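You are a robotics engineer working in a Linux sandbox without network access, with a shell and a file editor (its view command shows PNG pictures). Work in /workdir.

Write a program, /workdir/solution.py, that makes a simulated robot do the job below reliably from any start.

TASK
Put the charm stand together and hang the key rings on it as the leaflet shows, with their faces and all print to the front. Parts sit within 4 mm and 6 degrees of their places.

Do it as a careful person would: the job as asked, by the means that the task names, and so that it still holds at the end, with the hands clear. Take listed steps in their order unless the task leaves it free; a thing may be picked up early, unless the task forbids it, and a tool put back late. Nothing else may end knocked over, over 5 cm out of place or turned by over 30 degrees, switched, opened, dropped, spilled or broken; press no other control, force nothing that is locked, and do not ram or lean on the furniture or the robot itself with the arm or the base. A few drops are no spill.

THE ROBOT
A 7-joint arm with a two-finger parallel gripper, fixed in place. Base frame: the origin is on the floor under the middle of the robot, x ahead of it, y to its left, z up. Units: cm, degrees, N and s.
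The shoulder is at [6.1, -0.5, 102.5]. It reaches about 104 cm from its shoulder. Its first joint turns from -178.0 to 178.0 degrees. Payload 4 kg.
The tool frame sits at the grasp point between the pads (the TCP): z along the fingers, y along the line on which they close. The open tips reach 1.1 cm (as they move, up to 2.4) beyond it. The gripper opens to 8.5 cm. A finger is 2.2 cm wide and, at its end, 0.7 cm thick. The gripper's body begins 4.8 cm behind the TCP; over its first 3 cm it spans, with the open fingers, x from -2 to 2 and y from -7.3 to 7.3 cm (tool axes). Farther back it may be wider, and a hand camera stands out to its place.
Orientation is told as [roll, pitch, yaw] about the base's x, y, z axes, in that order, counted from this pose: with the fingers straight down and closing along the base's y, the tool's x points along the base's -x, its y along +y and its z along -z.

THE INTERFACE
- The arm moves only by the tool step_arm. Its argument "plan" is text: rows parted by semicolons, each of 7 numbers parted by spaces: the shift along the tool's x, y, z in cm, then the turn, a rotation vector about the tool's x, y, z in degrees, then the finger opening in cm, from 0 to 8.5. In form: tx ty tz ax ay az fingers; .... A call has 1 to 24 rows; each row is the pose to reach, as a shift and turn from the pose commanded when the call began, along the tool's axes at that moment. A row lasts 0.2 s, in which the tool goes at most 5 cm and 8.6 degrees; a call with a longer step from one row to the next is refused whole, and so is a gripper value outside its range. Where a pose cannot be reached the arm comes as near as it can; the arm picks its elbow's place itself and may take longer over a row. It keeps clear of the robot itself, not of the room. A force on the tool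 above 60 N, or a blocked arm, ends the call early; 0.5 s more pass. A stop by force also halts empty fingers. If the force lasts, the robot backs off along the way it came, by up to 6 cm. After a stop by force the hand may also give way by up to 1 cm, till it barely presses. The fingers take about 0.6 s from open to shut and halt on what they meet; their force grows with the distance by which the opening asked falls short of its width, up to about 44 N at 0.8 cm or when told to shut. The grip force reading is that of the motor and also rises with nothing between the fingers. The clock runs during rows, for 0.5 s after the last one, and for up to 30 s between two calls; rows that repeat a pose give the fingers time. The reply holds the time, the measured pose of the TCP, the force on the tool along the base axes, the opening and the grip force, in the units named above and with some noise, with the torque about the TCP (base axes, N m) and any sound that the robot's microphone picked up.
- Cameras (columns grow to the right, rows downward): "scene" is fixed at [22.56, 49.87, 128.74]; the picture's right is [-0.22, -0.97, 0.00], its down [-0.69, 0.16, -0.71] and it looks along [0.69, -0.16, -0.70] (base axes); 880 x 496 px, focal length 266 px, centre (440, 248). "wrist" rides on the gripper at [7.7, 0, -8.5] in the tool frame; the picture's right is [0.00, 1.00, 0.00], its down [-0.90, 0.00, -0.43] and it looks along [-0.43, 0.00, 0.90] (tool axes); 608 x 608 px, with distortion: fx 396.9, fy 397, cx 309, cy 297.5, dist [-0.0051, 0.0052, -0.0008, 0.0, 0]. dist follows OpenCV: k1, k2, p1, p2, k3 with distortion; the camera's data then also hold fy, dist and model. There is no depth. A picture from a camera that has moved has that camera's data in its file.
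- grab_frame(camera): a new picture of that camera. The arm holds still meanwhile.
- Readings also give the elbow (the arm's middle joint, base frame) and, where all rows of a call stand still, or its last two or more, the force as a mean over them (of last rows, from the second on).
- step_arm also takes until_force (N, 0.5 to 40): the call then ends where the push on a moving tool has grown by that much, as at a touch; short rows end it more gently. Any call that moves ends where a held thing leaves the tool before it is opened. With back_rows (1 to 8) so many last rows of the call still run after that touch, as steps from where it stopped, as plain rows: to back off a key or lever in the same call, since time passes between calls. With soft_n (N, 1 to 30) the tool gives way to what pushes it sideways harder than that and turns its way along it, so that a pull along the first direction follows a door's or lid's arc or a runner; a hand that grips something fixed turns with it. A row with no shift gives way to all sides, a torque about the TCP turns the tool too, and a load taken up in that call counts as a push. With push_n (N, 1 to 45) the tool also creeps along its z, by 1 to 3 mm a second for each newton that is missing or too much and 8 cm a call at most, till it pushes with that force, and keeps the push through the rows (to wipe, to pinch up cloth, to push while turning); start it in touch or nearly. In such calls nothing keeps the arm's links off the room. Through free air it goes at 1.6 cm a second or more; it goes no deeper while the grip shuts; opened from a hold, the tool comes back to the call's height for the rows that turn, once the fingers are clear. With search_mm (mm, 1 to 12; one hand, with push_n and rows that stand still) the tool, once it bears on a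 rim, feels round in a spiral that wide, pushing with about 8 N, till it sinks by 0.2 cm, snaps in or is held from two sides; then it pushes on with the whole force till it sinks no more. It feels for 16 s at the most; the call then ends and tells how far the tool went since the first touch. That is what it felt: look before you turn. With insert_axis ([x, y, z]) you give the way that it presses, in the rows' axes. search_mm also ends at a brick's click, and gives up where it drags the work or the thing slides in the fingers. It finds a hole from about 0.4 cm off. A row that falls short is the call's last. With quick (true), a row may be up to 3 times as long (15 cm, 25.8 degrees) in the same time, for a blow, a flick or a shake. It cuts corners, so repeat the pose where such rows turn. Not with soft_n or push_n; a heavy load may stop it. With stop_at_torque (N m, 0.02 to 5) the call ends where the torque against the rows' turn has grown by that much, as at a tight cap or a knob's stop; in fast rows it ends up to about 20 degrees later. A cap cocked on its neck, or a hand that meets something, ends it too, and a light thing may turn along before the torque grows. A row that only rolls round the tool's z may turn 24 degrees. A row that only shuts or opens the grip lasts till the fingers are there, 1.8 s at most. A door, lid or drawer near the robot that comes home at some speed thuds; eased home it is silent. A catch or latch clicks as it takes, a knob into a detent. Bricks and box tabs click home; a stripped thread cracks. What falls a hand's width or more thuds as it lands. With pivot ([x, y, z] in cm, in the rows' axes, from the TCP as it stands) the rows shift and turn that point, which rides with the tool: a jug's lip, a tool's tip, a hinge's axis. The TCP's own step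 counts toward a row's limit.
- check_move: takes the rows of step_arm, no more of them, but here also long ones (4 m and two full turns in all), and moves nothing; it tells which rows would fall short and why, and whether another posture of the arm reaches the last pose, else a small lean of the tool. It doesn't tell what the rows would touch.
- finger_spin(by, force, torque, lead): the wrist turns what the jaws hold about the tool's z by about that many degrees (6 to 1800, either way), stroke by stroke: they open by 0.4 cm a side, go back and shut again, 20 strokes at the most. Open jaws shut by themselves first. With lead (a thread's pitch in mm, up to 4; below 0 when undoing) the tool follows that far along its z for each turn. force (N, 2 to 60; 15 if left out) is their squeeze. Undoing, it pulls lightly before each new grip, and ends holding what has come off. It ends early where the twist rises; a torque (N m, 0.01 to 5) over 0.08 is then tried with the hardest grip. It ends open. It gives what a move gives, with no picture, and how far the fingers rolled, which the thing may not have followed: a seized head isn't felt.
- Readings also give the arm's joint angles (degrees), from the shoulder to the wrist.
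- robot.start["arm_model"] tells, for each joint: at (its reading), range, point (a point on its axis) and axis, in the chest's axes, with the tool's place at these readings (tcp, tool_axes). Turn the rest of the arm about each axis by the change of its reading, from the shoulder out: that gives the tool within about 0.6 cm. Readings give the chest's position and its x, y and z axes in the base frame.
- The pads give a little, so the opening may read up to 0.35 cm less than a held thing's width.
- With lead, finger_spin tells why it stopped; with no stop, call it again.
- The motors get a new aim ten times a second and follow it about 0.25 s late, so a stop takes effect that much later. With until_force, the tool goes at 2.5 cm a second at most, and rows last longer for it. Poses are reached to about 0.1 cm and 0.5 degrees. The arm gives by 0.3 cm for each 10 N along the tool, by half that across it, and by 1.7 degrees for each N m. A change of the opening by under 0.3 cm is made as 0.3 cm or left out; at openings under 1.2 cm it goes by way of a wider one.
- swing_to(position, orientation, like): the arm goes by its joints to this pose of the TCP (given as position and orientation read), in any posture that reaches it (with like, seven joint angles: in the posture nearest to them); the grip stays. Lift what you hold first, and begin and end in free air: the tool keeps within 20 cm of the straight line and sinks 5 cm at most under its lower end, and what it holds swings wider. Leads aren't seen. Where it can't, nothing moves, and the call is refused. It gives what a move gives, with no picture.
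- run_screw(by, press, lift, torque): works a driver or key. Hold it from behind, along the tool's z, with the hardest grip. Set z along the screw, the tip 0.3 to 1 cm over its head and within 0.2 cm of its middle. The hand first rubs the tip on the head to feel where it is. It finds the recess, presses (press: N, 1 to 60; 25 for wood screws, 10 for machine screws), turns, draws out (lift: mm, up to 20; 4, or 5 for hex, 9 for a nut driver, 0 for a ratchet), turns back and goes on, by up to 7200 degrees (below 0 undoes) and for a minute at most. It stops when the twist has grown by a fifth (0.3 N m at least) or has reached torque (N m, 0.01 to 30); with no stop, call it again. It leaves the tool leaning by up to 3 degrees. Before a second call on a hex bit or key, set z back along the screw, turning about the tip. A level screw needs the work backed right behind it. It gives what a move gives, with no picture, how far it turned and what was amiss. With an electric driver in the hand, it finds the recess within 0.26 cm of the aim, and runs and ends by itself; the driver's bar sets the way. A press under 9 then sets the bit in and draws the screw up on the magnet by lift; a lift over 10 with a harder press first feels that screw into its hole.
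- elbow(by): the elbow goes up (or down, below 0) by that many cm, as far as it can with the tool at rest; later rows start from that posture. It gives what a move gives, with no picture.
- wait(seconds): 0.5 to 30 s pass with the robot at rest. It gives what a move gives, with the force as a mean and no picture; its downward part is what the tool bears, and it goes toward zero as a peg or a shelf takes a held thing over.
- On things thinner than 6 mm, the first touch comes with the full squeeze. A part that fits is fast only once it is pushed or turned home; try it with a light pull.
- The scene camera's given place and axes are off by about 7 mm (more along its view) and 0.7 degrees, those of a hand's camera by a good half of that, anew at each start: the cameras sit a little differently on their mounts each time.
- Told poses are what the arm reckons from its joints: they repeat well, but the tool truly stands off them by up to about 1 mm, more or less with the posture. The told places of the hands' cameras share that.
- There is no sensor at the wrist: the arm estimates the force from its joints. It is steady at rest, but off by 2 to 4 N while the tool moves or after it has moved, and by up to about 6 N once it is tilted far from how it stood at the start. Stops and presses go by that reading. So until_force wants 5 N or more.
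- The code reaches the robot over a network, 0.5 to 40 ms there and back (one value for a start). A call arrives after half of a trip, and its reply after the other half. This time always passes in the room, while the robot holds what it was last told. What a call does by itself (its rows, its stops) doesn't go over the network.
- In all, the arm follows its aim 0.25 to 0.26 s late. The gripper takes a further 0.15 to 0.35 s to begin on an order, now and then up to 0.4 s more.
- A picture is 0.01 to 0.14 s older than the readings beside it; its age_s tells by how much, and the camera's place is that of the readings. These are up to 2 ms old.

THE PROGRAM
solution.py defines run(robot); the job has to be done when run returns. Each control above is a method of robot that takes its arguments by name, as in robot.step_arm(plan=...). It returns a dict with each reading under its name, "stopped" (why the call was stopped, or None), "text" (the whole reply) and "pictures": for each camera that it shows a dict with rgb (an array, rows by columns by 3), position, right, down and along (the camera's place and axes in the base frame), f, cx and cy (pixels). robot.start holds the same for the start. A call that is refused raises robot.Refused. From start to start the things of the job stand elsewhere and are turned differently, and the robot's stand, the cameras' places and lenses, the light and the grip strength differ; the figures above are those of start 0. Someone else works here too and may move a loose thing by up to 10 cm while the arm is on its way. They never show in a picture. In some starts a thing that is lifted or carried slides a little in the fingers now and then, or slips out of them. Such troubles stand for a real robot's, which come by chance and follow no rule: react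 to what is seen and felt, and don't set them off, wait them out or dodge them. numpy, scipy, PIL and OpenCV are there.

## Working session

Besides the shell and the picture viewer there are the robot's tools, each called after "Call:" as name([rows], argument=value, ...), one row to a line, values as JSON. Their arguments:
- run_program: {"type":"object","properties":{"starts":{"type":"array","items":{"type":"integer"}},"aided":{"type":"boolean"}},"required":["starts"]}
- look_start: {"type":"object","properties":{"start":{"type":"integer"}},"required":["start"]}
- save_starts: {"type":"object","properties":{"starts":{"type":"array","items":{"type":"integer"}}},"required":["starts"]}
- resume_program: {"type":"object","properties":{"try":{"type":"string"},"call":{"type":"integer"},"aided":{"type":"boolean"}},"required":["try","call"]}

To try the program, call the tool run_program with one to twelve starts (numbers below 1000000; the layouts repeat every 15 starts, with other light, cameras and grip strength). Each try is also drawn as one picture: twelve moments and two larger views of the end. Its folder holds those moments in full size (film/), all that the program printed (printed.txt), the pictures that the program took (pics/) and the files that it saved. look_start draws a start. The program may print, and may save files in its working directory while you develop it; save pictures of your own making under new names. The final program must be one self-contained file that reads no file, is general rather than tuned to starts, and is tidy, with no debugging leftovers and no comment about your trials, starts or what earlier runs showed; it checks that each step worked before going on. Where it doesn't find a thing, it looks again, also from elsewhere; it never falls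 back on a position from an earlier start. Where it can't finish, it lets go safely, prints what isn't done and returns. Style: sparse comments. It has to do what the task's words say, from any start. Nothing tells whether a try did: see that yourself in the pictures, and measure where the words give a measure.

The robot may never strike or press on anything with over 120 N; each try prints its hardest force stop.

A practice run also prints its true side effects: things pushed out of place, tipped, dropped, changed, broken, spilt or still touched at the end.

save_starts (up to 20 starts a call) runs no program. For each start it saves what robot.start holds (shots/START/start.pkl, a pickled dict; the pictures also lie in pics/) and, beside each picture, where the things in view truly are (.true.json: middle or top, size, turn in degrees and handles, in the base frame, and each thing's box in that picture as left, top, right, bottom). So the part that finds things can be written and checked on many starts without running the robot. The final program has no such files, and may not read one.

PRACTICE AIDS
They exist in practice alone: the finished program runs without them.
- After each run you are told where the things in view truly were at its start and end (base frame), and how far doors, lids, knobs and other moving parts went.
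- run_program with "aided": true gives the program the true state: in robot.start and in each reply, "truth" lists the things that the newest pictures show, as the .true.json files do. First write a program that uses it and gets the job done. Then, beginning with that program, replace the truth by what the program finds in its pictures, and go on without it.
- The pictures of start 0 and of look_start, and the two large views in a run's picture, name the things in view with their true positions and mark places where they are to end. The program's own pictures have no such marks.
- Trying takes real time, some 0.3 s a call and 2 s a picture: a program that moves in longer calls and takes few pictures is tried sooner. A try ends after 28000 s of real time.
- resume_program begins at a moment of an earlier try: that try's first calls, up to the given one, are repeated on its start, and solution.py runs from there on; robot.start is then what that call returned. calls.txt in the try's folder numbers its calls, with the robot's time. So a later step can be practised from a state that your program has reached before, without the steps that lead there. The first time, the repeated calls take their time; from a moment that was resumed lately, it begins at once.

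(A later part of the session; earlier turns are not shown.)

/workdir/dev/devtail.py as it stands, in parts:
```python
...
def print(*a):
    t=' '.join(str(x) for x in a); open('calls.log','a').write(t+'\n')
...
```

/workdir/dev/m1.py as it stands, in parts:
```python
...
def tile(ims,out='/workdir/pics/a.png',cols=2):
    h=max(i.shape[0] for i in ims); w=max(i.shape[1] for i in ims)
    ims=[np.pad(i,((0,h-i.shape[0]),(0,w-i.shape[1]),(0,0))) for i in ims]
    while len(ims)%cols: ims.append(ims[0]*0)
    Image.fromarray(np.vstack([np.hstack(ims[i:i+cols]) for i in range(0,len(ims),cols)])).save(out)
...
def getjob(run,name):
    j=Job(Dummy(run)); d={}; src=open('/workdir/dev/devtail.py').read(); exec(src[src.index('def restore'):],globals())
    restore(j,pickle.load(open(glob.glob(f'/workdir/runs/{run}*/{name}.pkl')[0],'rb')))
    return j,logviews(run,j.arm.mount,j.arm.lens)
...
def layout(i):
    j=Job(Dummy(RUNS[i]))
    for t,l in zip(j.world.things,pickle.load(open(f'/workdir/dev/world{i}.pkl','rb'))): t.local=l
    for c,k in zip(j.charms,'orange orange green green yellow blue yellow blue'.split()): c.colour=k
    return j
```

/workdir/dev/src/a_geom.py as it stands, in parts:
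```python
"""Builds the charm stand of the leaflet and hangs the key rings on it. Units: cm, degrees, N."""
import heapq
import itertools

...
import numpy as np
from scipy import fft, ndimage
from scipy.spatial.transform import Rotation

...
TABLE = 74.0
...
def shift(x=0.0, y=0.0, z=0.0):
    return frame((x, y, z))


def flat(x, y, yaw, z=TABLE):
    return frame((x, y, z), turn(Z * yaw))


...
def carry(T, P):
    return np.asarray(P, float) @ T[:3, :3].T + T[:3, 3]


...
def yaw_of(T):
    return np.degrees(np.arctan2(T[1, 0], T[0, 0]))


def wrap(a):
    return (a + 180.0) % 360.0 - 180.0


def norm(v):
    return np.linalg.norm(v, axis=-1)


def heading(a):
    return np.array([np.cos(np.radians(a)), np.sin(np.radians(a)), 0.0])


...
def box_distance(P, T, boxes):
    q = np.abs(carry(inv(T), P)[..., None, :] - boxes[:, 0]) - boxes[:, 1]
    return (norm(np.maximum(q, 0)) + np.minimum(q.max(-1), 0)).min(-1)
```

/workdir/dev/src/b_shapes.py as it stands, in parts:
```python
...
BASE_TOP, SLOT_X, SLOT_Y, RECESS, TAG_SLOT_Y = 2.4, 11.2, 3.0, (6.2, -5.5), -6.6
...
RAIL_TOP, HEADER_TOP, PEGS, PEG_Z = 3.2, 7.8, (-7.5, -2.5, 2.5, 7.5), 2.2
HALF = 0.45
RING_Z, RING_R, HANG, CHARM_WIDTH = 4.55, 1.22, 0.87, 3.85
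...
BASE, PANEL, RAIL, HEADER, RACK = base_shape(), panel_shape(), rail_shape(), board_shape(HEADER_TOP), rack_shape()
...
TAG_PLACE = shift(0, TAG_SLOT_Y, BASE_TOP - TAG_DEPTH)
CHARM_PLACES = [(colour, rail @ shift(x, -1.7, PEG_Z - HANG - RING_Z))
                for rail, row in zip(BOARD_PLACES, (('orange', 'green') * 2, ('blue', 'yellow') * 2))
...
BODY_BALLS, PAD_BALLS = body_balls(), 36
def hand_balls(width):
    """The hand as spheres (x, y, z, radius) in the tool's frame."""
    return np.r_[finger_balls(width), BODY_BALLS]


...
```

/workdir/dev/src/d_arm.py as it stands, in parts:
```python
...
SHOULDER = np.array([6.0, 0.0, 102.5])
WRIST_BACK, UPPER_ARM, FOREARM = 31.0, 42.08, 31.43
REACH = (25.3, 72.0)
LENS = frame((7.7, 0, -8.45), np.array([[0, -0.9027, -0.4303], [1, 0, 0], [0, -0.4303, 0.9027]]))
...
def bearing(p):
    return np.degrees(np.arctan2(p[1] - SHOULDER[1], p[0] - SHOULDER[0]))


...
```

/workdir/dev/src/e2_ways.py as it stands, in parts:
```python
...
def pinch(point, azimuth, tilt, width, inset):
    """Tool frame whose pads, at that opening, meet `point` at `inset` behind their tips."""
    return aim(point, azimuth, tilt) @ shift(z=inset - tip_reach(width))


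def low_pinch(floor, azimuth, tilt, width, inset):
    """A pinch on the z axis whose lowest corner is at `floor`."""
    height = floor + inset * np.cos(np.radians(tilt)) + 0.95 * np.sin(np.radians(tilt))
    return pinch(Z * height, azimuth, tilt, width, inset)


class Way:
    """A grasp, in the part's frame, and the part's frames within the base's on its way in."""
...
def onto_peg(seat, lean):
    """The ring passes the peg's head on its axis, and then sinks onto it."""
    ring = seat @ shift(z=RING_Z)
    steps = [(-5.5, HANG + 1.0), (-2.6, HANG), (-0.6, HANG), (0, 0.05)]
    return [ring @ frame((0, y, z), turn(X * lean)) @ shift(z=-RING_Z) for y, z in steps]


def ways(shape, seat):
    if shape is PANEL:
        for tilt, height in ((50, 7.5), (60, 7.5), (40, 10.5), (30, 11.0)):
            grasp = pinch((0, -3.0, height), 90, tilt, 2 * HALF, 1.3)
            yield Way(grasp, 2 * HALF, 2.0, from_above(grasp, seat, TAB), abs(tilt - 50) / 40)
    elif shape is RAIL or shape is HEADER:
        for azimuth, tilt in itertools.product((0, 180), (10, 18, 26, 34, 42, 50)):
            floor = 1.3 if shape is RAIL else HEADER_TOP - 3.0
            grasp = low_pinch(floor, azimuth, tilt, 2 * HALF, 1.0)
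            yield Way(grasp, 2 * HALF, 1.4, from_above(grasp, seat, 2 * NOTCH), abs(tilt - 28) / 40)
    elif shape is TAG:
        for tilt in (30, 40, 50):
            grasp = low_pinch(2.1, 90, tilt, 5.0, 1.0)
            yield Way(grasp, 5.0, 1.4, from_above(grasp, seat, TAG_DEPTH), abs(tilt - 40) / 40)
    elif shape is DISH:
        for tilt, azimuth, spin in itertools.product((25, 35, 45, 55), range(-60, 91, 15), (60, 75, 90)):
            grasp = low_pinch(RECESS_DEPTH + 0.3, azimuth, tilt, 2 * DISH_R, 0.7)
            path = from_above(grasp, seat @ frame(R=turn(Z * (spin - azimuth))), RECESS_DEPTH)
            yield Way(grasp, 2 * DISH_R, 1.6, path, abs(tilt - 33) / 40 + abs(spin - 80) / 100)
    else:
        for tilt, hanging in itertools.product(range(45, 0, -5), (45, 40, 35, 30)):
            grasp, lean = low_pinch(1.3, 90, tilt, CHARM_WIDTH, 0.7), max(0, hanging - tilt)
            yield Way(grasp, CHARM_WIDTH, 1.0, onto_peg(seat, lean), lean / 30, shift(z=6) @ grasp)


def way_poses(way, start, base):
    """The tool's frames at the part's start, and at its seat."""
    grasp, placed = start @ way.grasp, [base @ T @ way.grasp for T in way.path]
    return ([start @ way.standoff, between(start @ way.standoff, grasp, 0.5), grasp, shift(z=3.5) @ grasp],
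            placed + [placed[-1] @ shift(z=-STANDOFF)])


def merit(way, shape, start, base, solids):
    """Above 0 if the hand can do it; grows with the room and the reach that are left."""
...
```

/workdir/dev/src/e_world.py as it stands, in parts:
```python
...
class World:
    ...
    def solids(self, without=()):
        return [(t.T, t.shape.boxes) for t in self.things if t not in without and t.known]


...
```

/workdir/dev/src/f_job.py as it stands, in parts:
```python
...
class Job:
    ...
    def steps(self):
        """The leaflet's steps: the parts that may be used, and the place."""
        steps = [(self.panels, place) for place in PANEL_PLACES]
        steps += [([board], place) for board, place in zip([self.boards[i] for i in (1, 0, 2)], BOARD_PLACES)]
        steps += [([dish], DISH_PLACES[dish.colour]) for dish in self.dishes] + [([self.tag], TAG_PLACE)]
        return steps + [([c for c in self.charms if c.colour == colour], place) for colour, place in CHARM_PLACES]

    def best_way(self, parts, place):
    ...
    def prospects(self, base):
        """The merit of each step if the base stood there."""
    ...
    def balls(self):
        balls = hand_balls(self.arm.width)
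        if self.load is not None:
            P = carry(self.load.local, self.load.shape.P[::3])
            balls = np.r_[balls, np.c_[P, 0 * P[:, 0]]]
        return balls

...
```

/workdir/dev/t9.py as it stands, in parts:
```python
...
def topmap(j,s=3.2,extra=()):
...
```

```bash
cd /workdir; export OMP_NUM_THREADS=1; cat >> dev/m1.py <<'EOF'
def closest(j,part,balls,poses):
    best=(9,)
    for t in j.world.things:
        if t is part or not t.known: continue
        for k,T in enumerate(poses):
            d=box_distance(carry(T,balls[:,:3]),t.T,t.shape.boxes)-balls[:,3]; i=d.argmin()
            if d[i]<best[0]: best=(d[i].round(2),t.name,k,balls[i].round(1).tolist())
    return best
def why(j,part,way):
    tk,st=way_poses(way,part.T,j.base.T)
    return 'reach %.1f %.1f'%(min(map(reach_margin,tk)),min(map(reach_margin,st))),closest(j,part,hand_balls(way.opening)[PAD_BALLS:],tk),closest(j,part,hand_balls(way.width+.4)[PAD_BALLS:],st),closest(j,part,hand_balls(way.opening)[:PAD_BALLS],tk)[:2],closest(j,part,hand_balls(way.width+.4)[:PAD_BALLS],st)[:2]
tilt_of=lambda T: round(np.degrees(np.arccos(-T[2,2])))
EOF
cat > dev/t8.py <<'EOF'
exec(open('/workdir/dev/m1.py').read())
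for i in (9,0):
  j=layout(i); B=j.base.T; b=bearing(B[:3,3])
  p=SHOULDER+heading(b)*66; j.base.local=flat(p[0],p[1],b+40-90)
  for k,(parts,place) in enumerate(j.steps()):
    v,part,way=j.best_way(parts,place)
    if v<1: print(k,part.name,round(v,2),tilt_of(way.grasp),tilt_of(way.path[-1]@way.grasp),*why(j,part,way))
    part.parent,part.local=j.base,place
EOF
python3 dev/t8.py
```

```text
2 rail 0.26 10 10 reach 19.2 5.1 (np.float64(0.38), 'header', 2, [-1.3, -4.5, -4.4, 0.7]) (np.float64(2.96), 'side panel', 2, [-4.9, -0.7, -9.1, 1.4]) (np.float64(0.26), 'rail holder') (np.float64(8.07), 'side panel')
8 key ring -0.27 15 45 reach 0.7 16.2 (np.float64(0.47), 'key ring', 2, [0.9, 4.9, -3.0, 0.6]) (np.float64(-0.27), 'side panel', 3, [1.4, -2.9, -2.2, 0.6]) (np.float64(0.38), 'key ring holder') (np.float64(-0.49), 'rail')
9 key ring 0.05 20 40 reach 0.6 21.6 (np.float64(0.62), 'key ring', 2, [0.8, -4.0, -2.6, 0.6]) (np.float64(0.08), 'rail', 3, [0.0, -4.6, -2.9, 0.6]) (np.float64(0.39), 'key ring holder') (np.float64(-0.25), 'rail')
10 key ring -0.04 15 45 reach 0.0 19.4 (np.float64(0.47), 'key ring', 2, [0.9, 4.9, -3.0, 0.6]) (np.float64(-0.04), 'rail', 3, [0.0, -4.6, -2.9, 0.6]) (np.float64(0.38), 'key ring holder') (np.float64(-0.49), 'rail')
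11 key ring -0.27 15 45 reach 0.9 15.1 (np.float64(3.96), 'key ring holder', 2, [-1.4, -3.2, -2.3, 0.6]) (np.float64(-0.27), 'side panel', 3, [1.4, 2.9, -2.2, 0.6]) (np.float64(0.38), 'key ring holder') (np.float64(-0.49), 'rail')
12 key ring 0.2 30 35 reach 1.0 20.2 (np.float64(0.95), 'key ring', 2, [1.4, -4.9, -3.0, 0.6]) (np.float64(0.23), 'side panel', 3, [1.4, -2.9, -2.2, 0.6]) (np.float64(0.38), 'key ring holder') (np.float64(0.02), 'side panel')
13 key ring 0.18 25 30 reach 1.0 14.6 (np.float64(0.76), 'key ring', 2, [1.4, 4.9, -3.0, 0.6]) (np.float64(0.21), 'rail', 3, [0.0, 4.6, -2.9, 0.6]) (np.float64(0.39), 'key ring holder') (np.float64(-0.07), 'key ring')
14 key ring 0.18 25 30 reach 0.3 11.0 (np.float64(0.76), 'key ring', 2, [1.4, 4.9, -3.0, 0.6]) (np.float64(0.21), 'rail', 3, [0.0, -4.6, -2.9, 0.6]) (np.float64(0.39), 'key ring holder') (np.float64(-0.07), 'key ring')
15 key ring 0.11 25 40 reach 1.2 10.6 (np.float64(3.55), 'key ring holder', 2, [-1.4, -3.2, -2.3, 0.6]) (np.float64(0.17), 'rail', 3, [0.9, -4.6, -2.9, 0.6]) (np.float64(0.39), 'key ring holder') (np.float64(-0.07), 'key ring')
2 rail 0.26 10 10 reach 19.6 5.1 (np.float64(0.38), 'header', 2, [-1.3, -4.5, -4.4, 0.7]) (np.float64(2.96), 'side panel', 2, [-4.9, -0.7, -9.1, 1.4]) (np.float64(0.26), 'rail holder') (np.float64(8.07), 'side panel')
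8 key ring 0.59 45 45 reach 1.5 15.6 (np.float64(1.7), 'key ring', 2, [1.4, 4.9, -3.0, 0.6]) (np.float64(0.59), 'rail', 3, [1.4, 4.6, -2.9, 0.6]) (np.float64(0.35), 'key ring holder') (np.float64(0.03), 'side panel')
9 key ring 0.59 45 45 reach 6.4 19.9 (np.float64(1.7), 'key ring', 2, [1.4, 4.9, -3.0, 0.6]) (np.float64(0.59), 'rail', 3, [1.4, 4.6, -2.9, 0.6]) (np.float64(0.35), 'key ring holder') (np.float64(0.0), 'key ring')
10 key ring 0.4 35 35 reach 0.8 17.3 (np.float64(3.51), 'key ring holder', 2, [-1.4, 3.2, -2.3, 0.6]) (np.float64(0.4), 'rail', 3, [0.9, 4.6, -2.9, 0.6]) (np.float64(0.37), 'key ring holder') (np.float64(-0.05), 'key ring')
11 key ring 0.59 45 45 reach 11.8 15.6 (np.float64(3.21), 'key ring holder', 2, [-1.4, 3.2, -2.3, 0.6]) (np.float64(0.59), 'rail', 3, [1.4, -4.6, -2.9, 0.6]) (np.float64(0.35), 'key ring holder') (np.float64(0.0), 'key ring')
12 key ring 0.59 45 45 reach 5.8 19.8 (np.float64(1.7), 'key ring', 2, [1.4, 4.9, -3.0, 0.6]) (np.float64(0.59), 'rail', 3, [1.4, 4.6, -2.9, 0.6]) (np.float64(0.35), 'key ring holder') (np.float64(0.15), 'side panel')
13 key ring 0.59 45 45 reach 2.1 20.4 (np.float64(2.52), 'key ring holder', 2, [-1.4, -3.2, -2.3, 0.6]) (np.float64(0.59), 'rail', 3, [1.4, -4.6, -2.9, 0.6]) (np.float64(0.35), 'key ring holder') (np.float64(0.0), 'key ring')
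14 key ring 0.59 45 45 reach 15.0 16.5 (np.float64(1.7), 'key ring', 2, [1.4, -4.9, -3.0, 0.6]) (np.float64(0.59), 'rail', 3, [1.4, -4.6, -2.9, 0.6]) (np.float64(0.35), 'key ring holder') (np.float64(0.0), 'key ring')
15 key ring 0.59 45 45 reach 10.1 12.4 (np.float64(2.52), 'key ring holder', 2, [-1.4, -3.2, -2.3, 0.6]) (np.float64(0.59), 'rail', 3, [1.4, -4.6, -2.9, 0.6]) (np.float64(0.35), 'key ring holder') (np.float64(0.0), 'key ring')
```

```bash
cd /workdir; export OMP_NUM_THREADS=1; cat > dev/t10.py <<'EOF'
exec(open('/workdir/dev/m1.py').read())
j=layout(9); B=j.base.T; b=bearing(B[:3,3])
p=SHOULDER+heading(b)*66; j.base.local=flat(p[0],p[1],b+40-90)
st=j.steps()
for k,(parts,place) in enumerate(st):
    part=[p for p in parts if p.parent is not j.base][0]
    if k in (8,11,13,15):
      print('step',k)
      for tilt in (10,15,20,30,40):
        row=[]
        for hanging in (25,30,35,40,45):
          for off in (0.5,):
            grasp=shift(y=-off)@low_pinch(1.3,90,tilt,CHARM_WIDTH,0.7); way=Way(grasp,CHARM_WIDTH,1.0,onto_peg(place@shift(y=-.15),max(0,hanging-tilt)),0)
            tk,s=way_poses(way,part.T,j.base.T); c=closest(j,part,hand_balls(way.width+.4)[PAD_BALLS:],s); d=closest(j,part,hand_balls(way.width+.4)[:PAD_BALLS],s)
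            row.append('%5.2f %s z%3d|%5.2f %s'%(c[0],c[1][:3],c[3][2],d[0],d[1][:3]))
        print(tilt,'   '.join(row))
    part.parent,part.local=j.base,place
EOF
python3 dev/t10.py
cat > dev/t11.py <<'EOF'
exec(open('/workdir/dev/m1.py').read())
j,V=getjob('009','survey')
tile([V[16].rgb[100:500,100:500],V[18].rgb[100:500,100:500]])
EOF
python3 dev/t11.py
```

```text
step 8
10 -0.76 rai z -9|-0.17 sid   -0.33 rai z -9|-0.16 sid   -0.24 sid z -2|-0.15 sid   -0.17 sid z -2|-0.15 sid   -0.09 sid z -2|-0.18 rai
15 -0.69 rai z -9|-0.09 sid   -0.19 sid z -2|-0.10 sid   -0.10 sid z -2|-0.11 sid   -0.00 sid z -2|-0.12 sid    0.05 rai z -2|-0.13 sid
20 -0.59 rai z -9| 0.01 sid   -0.04 sid z -2|-0.00 sid    0.08 sid z -2|-0.00 sid    0.19 sid z -2|-0.02 sid    0.23 rai z -2|-0.04 sid
30  0.33 sid z -2| 0.14 sid    0.33 sid z -2| 0.14 sid    0.45 sid z -2| 0.13 sid    0.55 rai z -2| 0.09 sid    0.53 rai z -2| 0.06 sid
40  0.88 rai z -2| 0.19 sid    0.88 rai z -2| 0.19 sid    0.88 rai z -2| 0.19 sid    0.88 rai z -2| 0.19 sid    0.88 rai z -2| 0.16 sid
step 11
10 -0.76 rai z -9|-0.17 sid   -0.33 rai z -9|-0.16 sid   -0.24 sid z -2|-0.15 sid   -0.17 sid z -2|-0.15 sid   -0.09 sid z -2|-0.18 rai
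15 -0.69 rai z -9|-0.09 sid   -0.19 sid z -2|-0.10 sid   -0.10 sid z -2|-0.11 sid   -0.00 sid z -2|-0.12 sid    0.05 rai z -2|-0.13 sid
20 -0.59 rai z -9|-0.03 key   -0.04 sid z -2|-0.03 key    0.08 sid z -2|-0.03 key    0.19 sid z -2|-0.07 key    0.23 rai z -2|-0.07 key
30  0.33 sid z -2| 0.07 key    0.33 sid z -2| 0.07 key    0.45 sid z -2| 0.04 key    0.55 rai z -2| 0.01 key    0.53 rai z -2| 0.01 key
40  0.88 rai z -2| 0.07 key    0.88 rai z -2| 0.07 key    0.88 rai z -2| 0.07 key    0.88 rai z -2| 0.07 key    0.88 rai z -2| 0.07 key
step 13
10  0.07 rai z -2|-0.07 key    0.08 rai z -2|-0.07 key    0.08 rai z -2|-0.10 key   -0.02 rai z -2|-0.12 key   -0.09 rai z -2|-0.18 rai
15  0.28 rai z -2|-0.05 key    0.23 rai z -2|-0.06 key    0.13 rai z -2|-0.07 key    0.07 rai z -2|-0.08 key    0.05 rai z -2|-0.13 key
20  0.41 rai z -2|-0.03 key    0.32 rai z -2|-0.03 key    0.25 rai z -2|-0.03 key    0.22 rai z -2|-0.07 key    0.23 rai z -2|-0.07 key
30  0.62 rai z -2| 0.07 key    0.62 rai z -2| 0.07 key    0.59 rai z -2| 0.04 key    0.55 rai z -2| 0.01 key    0.53 rai z -2| 0.01 key
40  0.88 rai z -2| 0.07 key    0.88 rai z -2| 0.07 key    0.88 rai z -2| 0.07 key    0.88 rai z -2| 0.07 key    0.88 rai z -2| 0.07 key
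step 15
10 -0.17 sid z -2|-0.07 key   -0.08 sid z -2|-0.07 key    0.03 sid z -2|-0.10 key   -0.02 rai z -2|-0.12 key   -0.09 rai z -2|-0.18 rai
15 -0.01 sid z -2|-0.05 key    0.11 sid z -2|-0.06 key    0.13 rai z -2|-0.07 key    0.07 rai z -2|-0.08 key    0.05 rai z -2|-0.13 key
20  0.18 sid z -2|-0.03 key    0.31 sid z -2|-0.03 key    0.25 rai z -2|-0.03 key    0.22 rai z -2|-0.07 key    0.23 rai z -2|-0.07 key
30  0.62 rai z -2| 0.07 key    0.62 rai z -2| 0.07 key    0.59 rai z -2| 0.04 key    0.55 rai z -2| 0.01 key    0.53 rai z -2| 0.01 key
40  0.88 rai z -2| 0.07 key    0.88 rai z -2| 0.07 key    0.88 rai z -2| 0.07 key    0.88 rai z -2| 0.07 key    0.88 rai z -2| 0.07 key
```

View /workdir/pics/a.png

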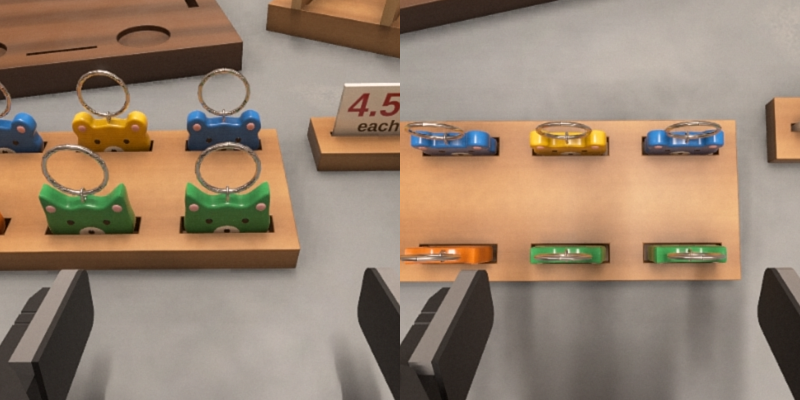

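```bash
cd /workdir; export OMP_NUM_THREADS=1; python3 - <<'EOF'
p='dev/src/e2_ways.py'; s=open(p).read()
s=s.replace("floor = 1.3 if shape is RAIL","floor = 1.6 if shape is RAIL")
s=s.replace("yield Way(grasp, 2 * HALF, 1.4,","yield Way(grasp, 2 * HALF, 1.2,")
s=s.replace('''        for tilt, hanging in itertools.product(range(45, 0, -5), (45, 40, 35, 30)):
            grasp, lean = low_pinch(1.3, 90, tilt, CHARM_WIDTH, 0.7), max(0, hanging - tilt)
''','''        for tilt, hanging in itertools.product((42, 36, 30, 25, 20, 17, 14, 11, 8), (42, 36, 30)):
            grasp, lean = shift(y=-0.4) @ low_pinch(1.3, 90, tilt, CHARM_WIDTH, 0.7), max(0, hanging - tilt)
''')
open(p,'w').write(s)
p='dev/src/b_shapes.py'; s=open(p).read()
s=s.replace("rail @ shift(x, -1.7, PEG_Z","rail @ shift(x, -1.8, PEG_Z")
open(p,'w').write(s)
p='dev/src/d_arm.py'; s=open(p).read()
s=s.replace("REACH = (25.3, 72.0)","REACH = (24.8, 72.0)")
open(p,'w').write(s)
p='dev/src/a_geom.py'; s=open(p).read()
s=s.replace("import heapq\n","").replace("from scipy import fft, ndimage\nfrom scipy.spatial.transform import Rotation","from scipy import fft, sparse\nfrom scipy.sparse.csgraph import dijkstra\nfrom scipy.spatial import ConvexHull\nfrom scipy.spatial.transform import Rotation")
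open(p,'w').write(s)
EOF
cat > dev/src/e3_drag.py <<'EOF'


# ---------------------------------------------------------------- sliding the base round
# One finger goes into a slot, the other outside the base's end.

WALL, WALL_OPENING, WALL_DEPTH = 1.82, 2.5, 1.0
WALL_GRASPS = [pinch((end * (13.5 - WALL / 2), 2.5, BASE_TOP), azimuth, 0, WALL, WALL_DEPTH)
               for end in (-1, 1) for azimuth in (90, -90)]


class Slides:
    """The cheapest ways to slide the base to each place (yaw, x, y) of a grid round where it is."""

    def __init__(self, base, solids):
        self.solids, self.maps, self.middle = solids, {}, base[:2, 3]
        span = np.arange(-15.0, 15.1)
        self.places = np.stack(np.meshgrid(yaw_of(base) + np.arange(0, 360, 5), base[0, 3] + span, base[1, 3] + span,
                                           indexing='ij'), -1)
        feet = [carry(T, boxes[:, 0] + boxes[:, 1] * (x, y, -1)) for T, boxes in [*solids, (base, BASE.boxes)]
                for x in (-1, 1) for y in (-1, 1)]
        self.fence = ConvexHull(np.concatenate(feet)[:, :2]).equations
        self.room = self.base_room(self.places)
        self.start = (0, len(span) // 2, len(span) // 2)
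        self.least = min(0.7, self.room[self.start] - 0.05)
        toll = np.array([self.toll(self.places, grasp, self.room) for grasp in WALL_GRASPS])
        node = np.arange(toll.size).reshape(toll.shape)
        links = [(node, np.roll(node, 1, 1), 1.3)] + [(node, np.roll(node, k, 0), 0) for k in (1, 2)]
        links += [(node[:, :, 1:], node[:, :, :-1], 1), (node[..., 1:], node[..., :-1], 1),
                  (node[:, :, 1:, 1:], node[:, :, :-1, :-1], 1.4), (node[:, :, 1:, :-1], node[:, :, :-1, 1:], 1.4)]
        edges = []
        for a, b, length in links:
            both = toll.flat[a.ravel()] + toll.flat[b.ravel()]
            cost = both * length / 2 if length else both + 30
            edges.append(np.c_[a.ravel(), b.ravel(), cost][np.isfinite(cost)])
        a, b, cost = np.concatenate(edges).T
        graph = sparse.csr_matrix((cost, (a.astype(int), b.astype(int))), (toll.size, toll.size))
        cost, self.before, _ = dijkstra(graph, False, node[(slice(None), *self.start)], True, min_only=True)
        self.costs = cost.reshape(toll.shape)

    @staticmethod
    def spot(places, p):
        """Where a point of the base comes to, as x + iy."""
        return places[..., 1] + 1j * places[..., 2] + np.exp(1j * np.radians(places[..., 0])) * (p[0] + 1j * p[1])

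    def distance(self, places, p):
        level = round(p[2])
        if level not in self.maps:
            grid = self.middle + np.moveaxis(np.mgrid[-45:45:0.4, -45:45:0.4], 0, -1)
            P = np.dstack([grid, np.full(grid.shape[:2], TABLE + level)])
            self.maps[level] = np.min([box_distance(P, T, boxes) for T, boxes in self.solids], 0)
            if level <= 1:
                inside = -(grid @ self.fence[:, :2].T + self.fence[:, 2]).max(2)
                self.maps[level] = np.minimum(self.maps[level], inside + 4)
        at = (self.spot(places, p) - self.middle @ (1, 1j) + 45.2 + 45.2j) / 0.4
        return self.maps[level][at.real.astype(int).clip(0, 224), at.imag.astype(int).clip(0, 224)]

    def base_room(self, places):
        rim = [(x, y, 1) for x in np.linspace(-13.5, 13.5, 19) for y in (-8.5, 8.5)]
        rim += [(x, y, 1) for x in (-13.5, 13.5) for y in np.linspace(-7, 7, 10)]
        return np.min([self.distance(places, p) for p in rim], 0)

    def toll(self, places, grasp, room):
        """The cost of a centimetre there with that grasp; infinite where it can't be."""
        balls = [(0, y, z, r) for z, side, r in ((0.5, 1.8, 1.2), (-3, 3.5, 1.8), (-6.5, 5, 2.1)) for y in (-side, side)]
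        balls += [(0, 0, -z, 4) for z in (10, 14, 18, 22)] + [(8.2, 0, -9.6, 2), (-4.9, 0, -10, 2), (5.7, 0, -15, 5)]
        hand = np.min([self.distance(places, carry(grasp, b[:3])) - b[3] for b in balls], 0)
        wrist = self.spot(places, grasp[:3, 3]) - SHOULDER[:2] @ (1, 1j)
        facing = self.spot(places * (1, 0, 0), grasp[:3, 0])
        free = (room > self.least) & (hand > 0.6) & (np.abs(wrist) < REACH[1] - 0.5)
        free &= np.abs(np.angle(facing / wrist, deg=True)) < 140
        return np.where(free, 1 + (2 / np.maximum(np.minimum(room, hand), 0.4)) ** 2, np.inf)

    def goals(self, count):
        """Grid indices of places with the front half to the robot, from where the top can be reached."""
        radial = self.spot(self.places, (0, 0)) - SHOULDER[:2] @ (1, 1j)
        skew = wrap(self.places[..., 0] + 90 - np.angle(radial, deg=True))
        top = self.spot(self.places, (-22, 6.6)) - SHOULDER[:2] @ (1, 1j)
        cost = 0.15 * self.costs.min(0) + ((skew - 38) / 6) ** 2 + np.maximum(np.abs(top) - 62, 0) ** 2
        cost += 8 * np.maximum(2.5 - self.room, 0) + np.maximum(58 - np.abs(radial), 0) ** 2
        for _ in range(count):
            best = np.unravel_index(cost.argmin(), cost.shape)
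            if np.isfinite(cost[best]):
                yield best
                d = self.places - self.places[best]
                cost[np.hypot(norm(d[..., 1:]), wrap(d[..., 0]) / 3) < 3.5] = np.inf

    def frame(self, index):
        yaw, x, y = self.places[index]
        return flat(x, y, yaw)

    def legs(self, goal):
        """For each grasp on the way to the goal: that grasp and the base's frames."""
        nodes = [np.ravel_multi_index((self.costs[(slice(None), *goal)].argmin(), *goal), self.costs.shape)]
        while self.before[nodes[0]] >= 0:
            nodes.insert(0, self.before[nodes[0]])
        legs = []
        for mode, cells in itertools.groupby(zip(*np.unravel_index(nodes, self.costs.shape)), lambda cell: cell[0]):
            path = np.array([self.places[cell[1:]] for cell in cells])
            path[:, 0] = np.unwrap(path[:, 0], period=360)
            for _ in range(3):
                path[1:-1] = (path[:-2] + 2 * path[1:-1] + path[2:]) / 4
            if len(path) > 1:
                legs.append((WALL_GRASPS[mode], [flat(x, y, yaw) for yaw, x, y in path]))
        return legs
EOF
cat > dev/t12.py <<'EOF'
import sys; ids=list(map(int,sys.argv[1:])); sys.argv=['a','b']
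exec(open('/workdir/dev/t9.py').read())
ims=[]
for i in ids:
    j=layout(i); t0=time.time(); S=Slides(j.base.T,j.world.solids([j.base])); t1=time.time()-t0; extra=[]
    print(i,'room',S.room[S.start].round(1),'t',round(t1,1))
    for k,g in enumerate(S.goals(3)):
        B=S.frame(g); L=S.legs(g); m=j.prospects(B) if k==0 else [0]*8
        print('  rad',norm(B[:2,3]-SHOULDER[:2]).round(),'skew',round(wrap(yaw_of(B)+90-bearing(B[:3,3]))),'room',S.room[g].round(1),'cost',S.costs.min(0)[g].round(),'legs',[(len(p),round(wrap(yaw_of(p[-1])-yaw_of(p[0])))) for _,p in L],np.round(m,1) if k==0 else '')
        if k==0: extra=[(T,(200,200,255)) for _,p in L for T in p[::4]]+[(B,(255,0,0))]
    im=topmap(j,2.4,extra); cv2.putText(im,str(i),(3,15),0,.5,(255,0,0)); ims.append(im)
tile(ims,f'/workdir/pics/{"ab"[ids[0]>0]}.png',cols=4)
EOF
(python3 dev/t12.py 0 1 2 3 4 5 6 7 > /tmp/o1 2>&1 &  python3 dev/t12.py 8 9 10 11 12 13 14 > /tmp/o2 2>&1; wait); cat /tmp/o1 /tmp/o2
```

```text
0 room 4.4 t 3.0
  rad 67.0 skew 39 room 3.3 cost 5.0 legs [(4, 10)] [1.5 1.5 0.4 1.4 1.3 1.4 1.4 1.5 0.8 0.8 0.5 0.8 0.8 0.8 0.8 0.8]
  rad 63.0 skew 29 room 2.5 cost 5.0 legs [(4, 0)] 
  rad 66.0 skew 36 room 2.2 cost 5.0 legs [(4, 5)] 
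1 room 4.4 t 3.0
  rad 68.0 skew 41 room 4.7 cost 24.0 legs [(17, -75)] [1.5 1.5 0.4 1.4 1.3 1.4 1.4 1.5 0.2 0.8 0.1 0.8 0.8 0.8 0.7 0.3]
  rad 66.0 skew 38 room 3.5 cost 28.0 legs [(19, -80)] 
  rad 67.0 skew 38 room 5.7 cost 29.0 legs [(20, -75)] 
2 room 5.6 t 3.0
  rad 61.0 skew 36 room 3.3 cost 70.0 legs [(39, 140)] [1.5 1.5 0.4 1.4 1.4 1.4 1.4 1.5 0.8 0.8 0.2 0.8 0.8 0.8 0.8 0.7]
  rad 61.0 skew 28 room 2.8 cost 69.0 legs [(38, 130)] 
  rad 65.0 skew 36 room 2.7 cost 97.0 legs [(26, 100), (11, 40)] 
3 room 2.6 t 3.1
  rad 59.0 skew 38 room 2.5 cost 130.0 legs [(23, -85), (29, -95)] [1.5 1.5 0.4 1.4 1.4 1.4 1.4 1.5 0.1 0.7 0.1 0.2 0.8 0.7 0.5 0.5]
  rad 61.0 skew 35 room 3.0 cost 134.0 legs [(27, 85), (26, 90)] 
  rad 60.0 skew 33 room 2.7 cost 137.0 legs [(27, 85), (28, 85)] 
4 room 7.7 t 3.0
  rad 68.0 skew 42 room 3.5 cost 24.0 legs [(15, -60)] [ 1.5 -3.1  0.4  1.4  1.3  1.4  1.4  1.5  0.8  0.8  0.2  0.8  0.8  0.8  0.8  0.7]
  rad 65.0 skew 38 room 4.2 cost 27.0 legs [(16, -65)] 
  rad 62.0 skew 40 room 4.0 cost 32.0 legs [(19, -65)] 
5 room 4.8 t 3.0
  rad 70.0 skew 43 room 2.7 cost 5.0 legs [(4, 15)] [ 1.5 -1.7  0.4  1.4  1.1  1.4  1.4  1.5  0.3  0.8  0.4  0.6  0.8  0.8  0.8  0.8]
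  rad 70.0 skew 46 room 3.2 cost 13.0 legs [(8, 20)] 
  rad 70.0 skew 41 room 2.6 cost 8.0 legs [(6, 10)] 
6 room 3.6 t 3.0
  rad 72.0 skew 50 room 2.5 cost 26.0 legs [(15, -65)] [1.5 1.5 0.4 1.3 1.3 1.4 1.4 1.5 0.6 0.8 0.7 0.6 0.8 0.8 0.8 0.8]
  rad 71.0 skew 47 room 2.3 cost 33.0 legs [(17, -65)] 
  rad 71.0 skew 41 room 2.6 cost 32.0 legs [(18, -75)] 
7 room 4.7 t 2.9
  rad 71.0 skew 46 room 2.5 cost 17.0 legs [(12, 35)] [1.5 1.5 0.4 1.3 1.1 1.4 1.4 1.5 0.6 0.8 0.7 0.8 0.8 0.8 0.8 0.8]
  rad 72.0 skew 49 room 2.5 cost 13.0 legs [(9, 35)] 
  rad 71.0 skew 47 room 2.7 cost 24.0 legs [(17, 40)] 
8 room 1.9 t 3.1
  rad 65.0 skew 31 room 2.4 cost 12.0 legs [(7, 15)] [1.5 1.5 0.4 1.3 1.1 1.4 0.  1.5 0.8 0.8 0.7 0.8 0.8 0.8 0.8 0.8]
  rad 67.0 skew 40 room 2.1 cost 18.0 legs [(8, 25)] 
  rad 71.0 skew 50 room 2.5 cost 27.0 legs [(12, 35)] 
9 room 3.9 t 3.1
  rad 64.0 skew 39 room 4.1 cost 3.0 legs [(3, -10)] [ 1.5  1.5  0.4  1.4  1.4  1.4  1.4  1.5 -0.1  0.1  0.1 -0.1  0.5  0.3  0.3  0.3]
  rad 60.0 skew 39 room 3.1 cost 8.0 legs [(6, -10)] 
  rad 65.0 skew 41 room 2.6 cost 6.0 legs [(5, -5)] 
10 room 4.2 t 3.1
  rad 71.0 skew 50 room 2.5 cost 95.0 legs [(10, -40), (29, -130)] [1.5 1.5 0.4 1.4 1.3 1.4 1.4 1.5 0.8 0.8 0.7 0.8 0.8 0.8 0.8 0.8]
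  rad 72.0 skew 49 room 3.3 cost 97.0 legs [(12, -45), (30, -130)] 
  rad 68.0 skew 40 room 2.5 cost 135.0 legs [(11, -45), (20, -90), (15, -45)] 
11 room 2.7 t 3.1
  rad 71.0 skew 45 room 2.1 cost 164.0 legs [(23, -60), (27, -85)] [1.5 1.5 0.4 1.3 1.1 1.4 1.4 1.5 0.8 0.8 0.7 0.8 0.8 0.8 0.8 0.8]
  rad 68.0 skew 35 room 1.8 cost 172.0 legs [(23, -60), (30, -95)] 
  rad 70.0 skew 52 room 0.8 cost 136.0 legs [(49, -140)] 
12 room 2.8 t 3.0
  rad 73.0 skew 6 room 2.8 cost 0.0 legs [] [  1.5   1.5  -4.   -9.8 -13.2   1.4   1.4   1.5   0.2   0.8   0.1   0.6   0.8   0.8   0.7   0.5]
13 room 3.5 t 2.9
  rad 61.0 skew 37 room 2.6 cost 81.0 legs [(32, 95)] [1.5 1.5 0.4 1.1 1.4 1.4 1.4 1.5 0.8 0.8 0.2 0.8 0.8 0.8 0.8 0.7]
  rad 65.0 skew 35 room 2.7 cost 96.0 legs [(19, 55), (12, 40)] 
  rad 62.0 skew 26 room 2.7 cost 71.0 legs [(28, 85)] 
14 room 4.8 t 3.0
  rad 68.0 skew 42 room 4.2 cost 27.0 legs [(17, -75)] [1.5 1.5 0.4 1.4 1.3 1.4 1.4 1.5 0.6 0.8 0.2 0.8 0.8 0.8 0.8 0.7]
  rad 65.0 skew 38 room 2.8 cost 33.0 legs [(20, -80)] 
  rad 69.0 skew 44 room 3.0 cost 34.0 legs [(19, -70)] 
```

```bash
cd /workdir; export OMP_NUM_THREADS=1; python3 - <<'EOF'
p='dev/src/e3_drag.py'; s=open(p).read()
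s=s.replace("azimuth, 0, WALL, WALL_DEPTH)","azimuth, 10, WALL, WALL_DEPTH)")
s=s.replace("wrist = self.spot(places, grasp[:3, 3])","wrist = self.spot(places, carry(grasp, -WRIST_BACK * Z))")
s=s.replace("(np.abs(wrist) < REACH[1] - 0.5)","(np.abs(wrist) < REACH[1] - 1)")
open(p,'w').write(s)
EOF
cat > dev/t8.py <<'EOF'
exec(open('/workdir/dev/m1.py').read())
for i,K in ((4,1),(5,1),(8,6)):
  j=layout(i); S=Slides(j.base.T,j.world.solids([j.base])); j.base.local=S.frame(next(S.goals(1)))
  for k,(parts,place) in enumerate(j.steps()[:K+1]):
    v,part,way=j.best_way(parts,place)
    if k==K:
      print(i,part.name,part.T[:3,3].round(),yaw_of(part.T))
      W=sorted(ways(part.shape,place),key=lambda w:-merit(w,part.shape,part.T,j.base.T,j.world.solids([part])))
      for way in W[:4]: print(k,tilt_of(way.grasp),round(yaw_of(way.grasp)),*why(j,part,way))
    part.parent,part.local=j.base,place
EOF
(python3 dev/t8.py > /tmp/o1 2>&1 &  python3 dev/t12.py 3 8 10 11 12 13 > /tmp/o2 2>&1; wait); cat /tmp/o1 /tmp/o2 | sed 's/np.float64//g'
```

```text
4 side panel [88. 13. 74.] -17.4183196663736
1 60 90 reach -3.1 10.7 ((5.56), 'panel holder', 2, [-1.4, -2.2, -2.1, 0.6]) ((5.36), 'base', 2, [-1.4, -1.4, -2.0, 0.6]) ((4.16), 'panel holder') ((4.13), 'base')
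1 50 90 reach -3.4 9.4 ((6.12), 'panel holder', 2, [-1.4, 2.2, -2.1, 0.6]) ((5.94), 'base', 2, [-1.4, -1.4, -2.0, 0.6]) ((4.11), 'panel holder') ((4.07), 'base')
1 40 90 reach -4.6 6.9 (9,) (9,) ((7.1), 'panel holder') ((7.04), 'base')
1 30 90 reach -6.1 4.0 (9,) (9,) ((7.61), 'panel holder') ((7.56), 'base')
5 side panel [90. 20. 74.] -20.011369975836505
1 60 90 reach -1.7 8.8 ((5.56), 'panel holder', 2, [-1.4, -2.2, -2.1, 0.6]) ((5.36), 'base', 2, [-1.4, -1.4, -2.0, 0.6]) ((4.16), 'panel holder') ((4.13), 'base')
1 50 90 reach -2.4 7.6 ((6.12), 'panel holder', 2, [-1.4, -2.2, -2.1, 0.6]) ((5.94), 'base', 2, [-1.4, -1.4, -2.0, 0.6]) ((4.11), 'panel holder') ((4.07), 'base')
1 40 90 reach -4.2 5.2 (9,) (9,) ((7.1), 'panel holder') ((7.04), 'base')
1 30 90 reach -6.4 2.3 (9,) (9,) ((7.61), 'panel holder') ((7.56), 'base')
8 green dish [101.  13.  74.] -0.00033432063207946883
6 55 0 reach 1.5 19.3 ((1.55), 'panel holder', 2, [-4.9, -0.7, -10.8, 1.4]) ((0.04), 'key ring', 2, [-4.9, 0.7, -9.1, 1.4]) ((4.64), 'leaflet') ((0.36), 'base')
6 55 15 reach 1.6 19.3 ((3.1), 'panel holder', 2, [-4.9, -0.7, -10.8, 1.4]) ((0.04), 'key ring', 2, [-4.9, 0.7, -9.1, 1.4]) ((5.38), 'leaflet') ((0.36), 'base')
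6 55 0 reach 1.5 12.4 ((1.55), 'panel holder', 2, [-4.9, -0.7, -10.8, 1.4]) ((-0.06), 'key ring', 2, [-4.9, -0.7, -9.1, 1.4]) ((4.64), 'leaflet') ((0.36), 'base')
6 55 15 reach 1.6 12.4 ((3.1), 'panel holder', 2, [-4.9, -0.7, -10.8, 1.4]) ((-0.06), 'key ring', 2, [-4.9, -0.7, -9.1, 1.4]) ((5.38), 'leaflet') ((0.36), 'base')
3 room 2.6 t 3.3
  rad 59.0 skew 38 room 2.5 cost 131.0 legs [(24, -90), (28, -90)] [1.5 1.5 0.4 1.4 1.4 1.4 1.4 1.5 0.1 0.7 0.1 0.2 0.8 0.7 0.5 0.5]
  rad 61.0 skew 35 room 3.0 cost 134.0 legs [(14, 40), (35, 135)] 
  rad 60.0 skew 33 room 2.7 cost 138.0 legs [(14, 40), (37, 130)] 
8 room 1.9 t 3.2
  rad 65.0 skew 31 room 2.4 cost 12.0 legs [(7, 15)] [1.5 1.5 0.4 1.3 1.1 1.4 0.  1.5 0.8 0.8 0.7 0.8 0.8 0.8 0.8 0.8]
  rad 67.0 skew 40 room 2.1 cost 18.0 legs [(8, 25)] 
  rad 71.0 skew 50 room 2.5 cost 27.0 legs [(12, 35)] 
10 room 4.2 t 3.1
  rad 73.0 skew 52 room 4.0 cost 90.0 legs [(12, -50), (25, -120)] [1.5 1.  0.4 1.3 1.1 1.4 1.4 1.5 0.8 0.8 0.7 0.8 0.8 0.8 0.8 0.8]
  rad 68.0 skew 40 room 2.5 cost 133.0 legs [(6, -25), (24, -115), (14, -40)] 
  rad 71.0 skew 55 room 2.5 cost 91.0 legs [(6, -25), (32, -140)] 
11 room 2.7 t 3.1
  rad 71.0 skew 45 room 2.1 cost 163.0 legs [(23, -60), (27, -85)] [1.5 1.5 0.4 1.3 1.1 1.4 1.4 1.5 0.8 0.8 0.7 0.8 0.8 0.8 0.8 0.8]
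  rad 68.0 skew 35 room 1.8 cost 170.0 legs [(23, -60), (30, -95)] 
  rad 71.0 skew 59 room 0.8 cost 101.0 legs [(43, -130)] 
12 room 2.8 t 3.0
  rad 72.0 skew 50 room 1.8 cost 28.0 legs [(13, 45)] [1.5 1.5 0.4 1.3 1.3 1.4 1.4 1.5 0.2 0.8 0.1 0.6 0.8 0.8 0.7 0.4]
  rad 70.0 skew 40 room 1.5 cost 31.0 legs [(13, 35)] 
  rad 75.0 skew 52 room 2.1 cost 24.0 legs [(13, 45)] 
13 room 3.5 t 3.1
  rad 65.0 skew 35 room 2.7 cost 51.0 legs [(26, 95)] [1.5 1.5 0.4 1.4 1.3 1.4 1.4 1.5 0.8 0.8 0.2 0.8 0.8 0.8 0.8 0.7]
  rad 62.0 skew 37 room 2.5 cost 58.0 legs [(29, 95)] 
  rad 69.0 skew 44 room 3.2 cost 82.0 legs [(13, 45), (15, 60)] 
```

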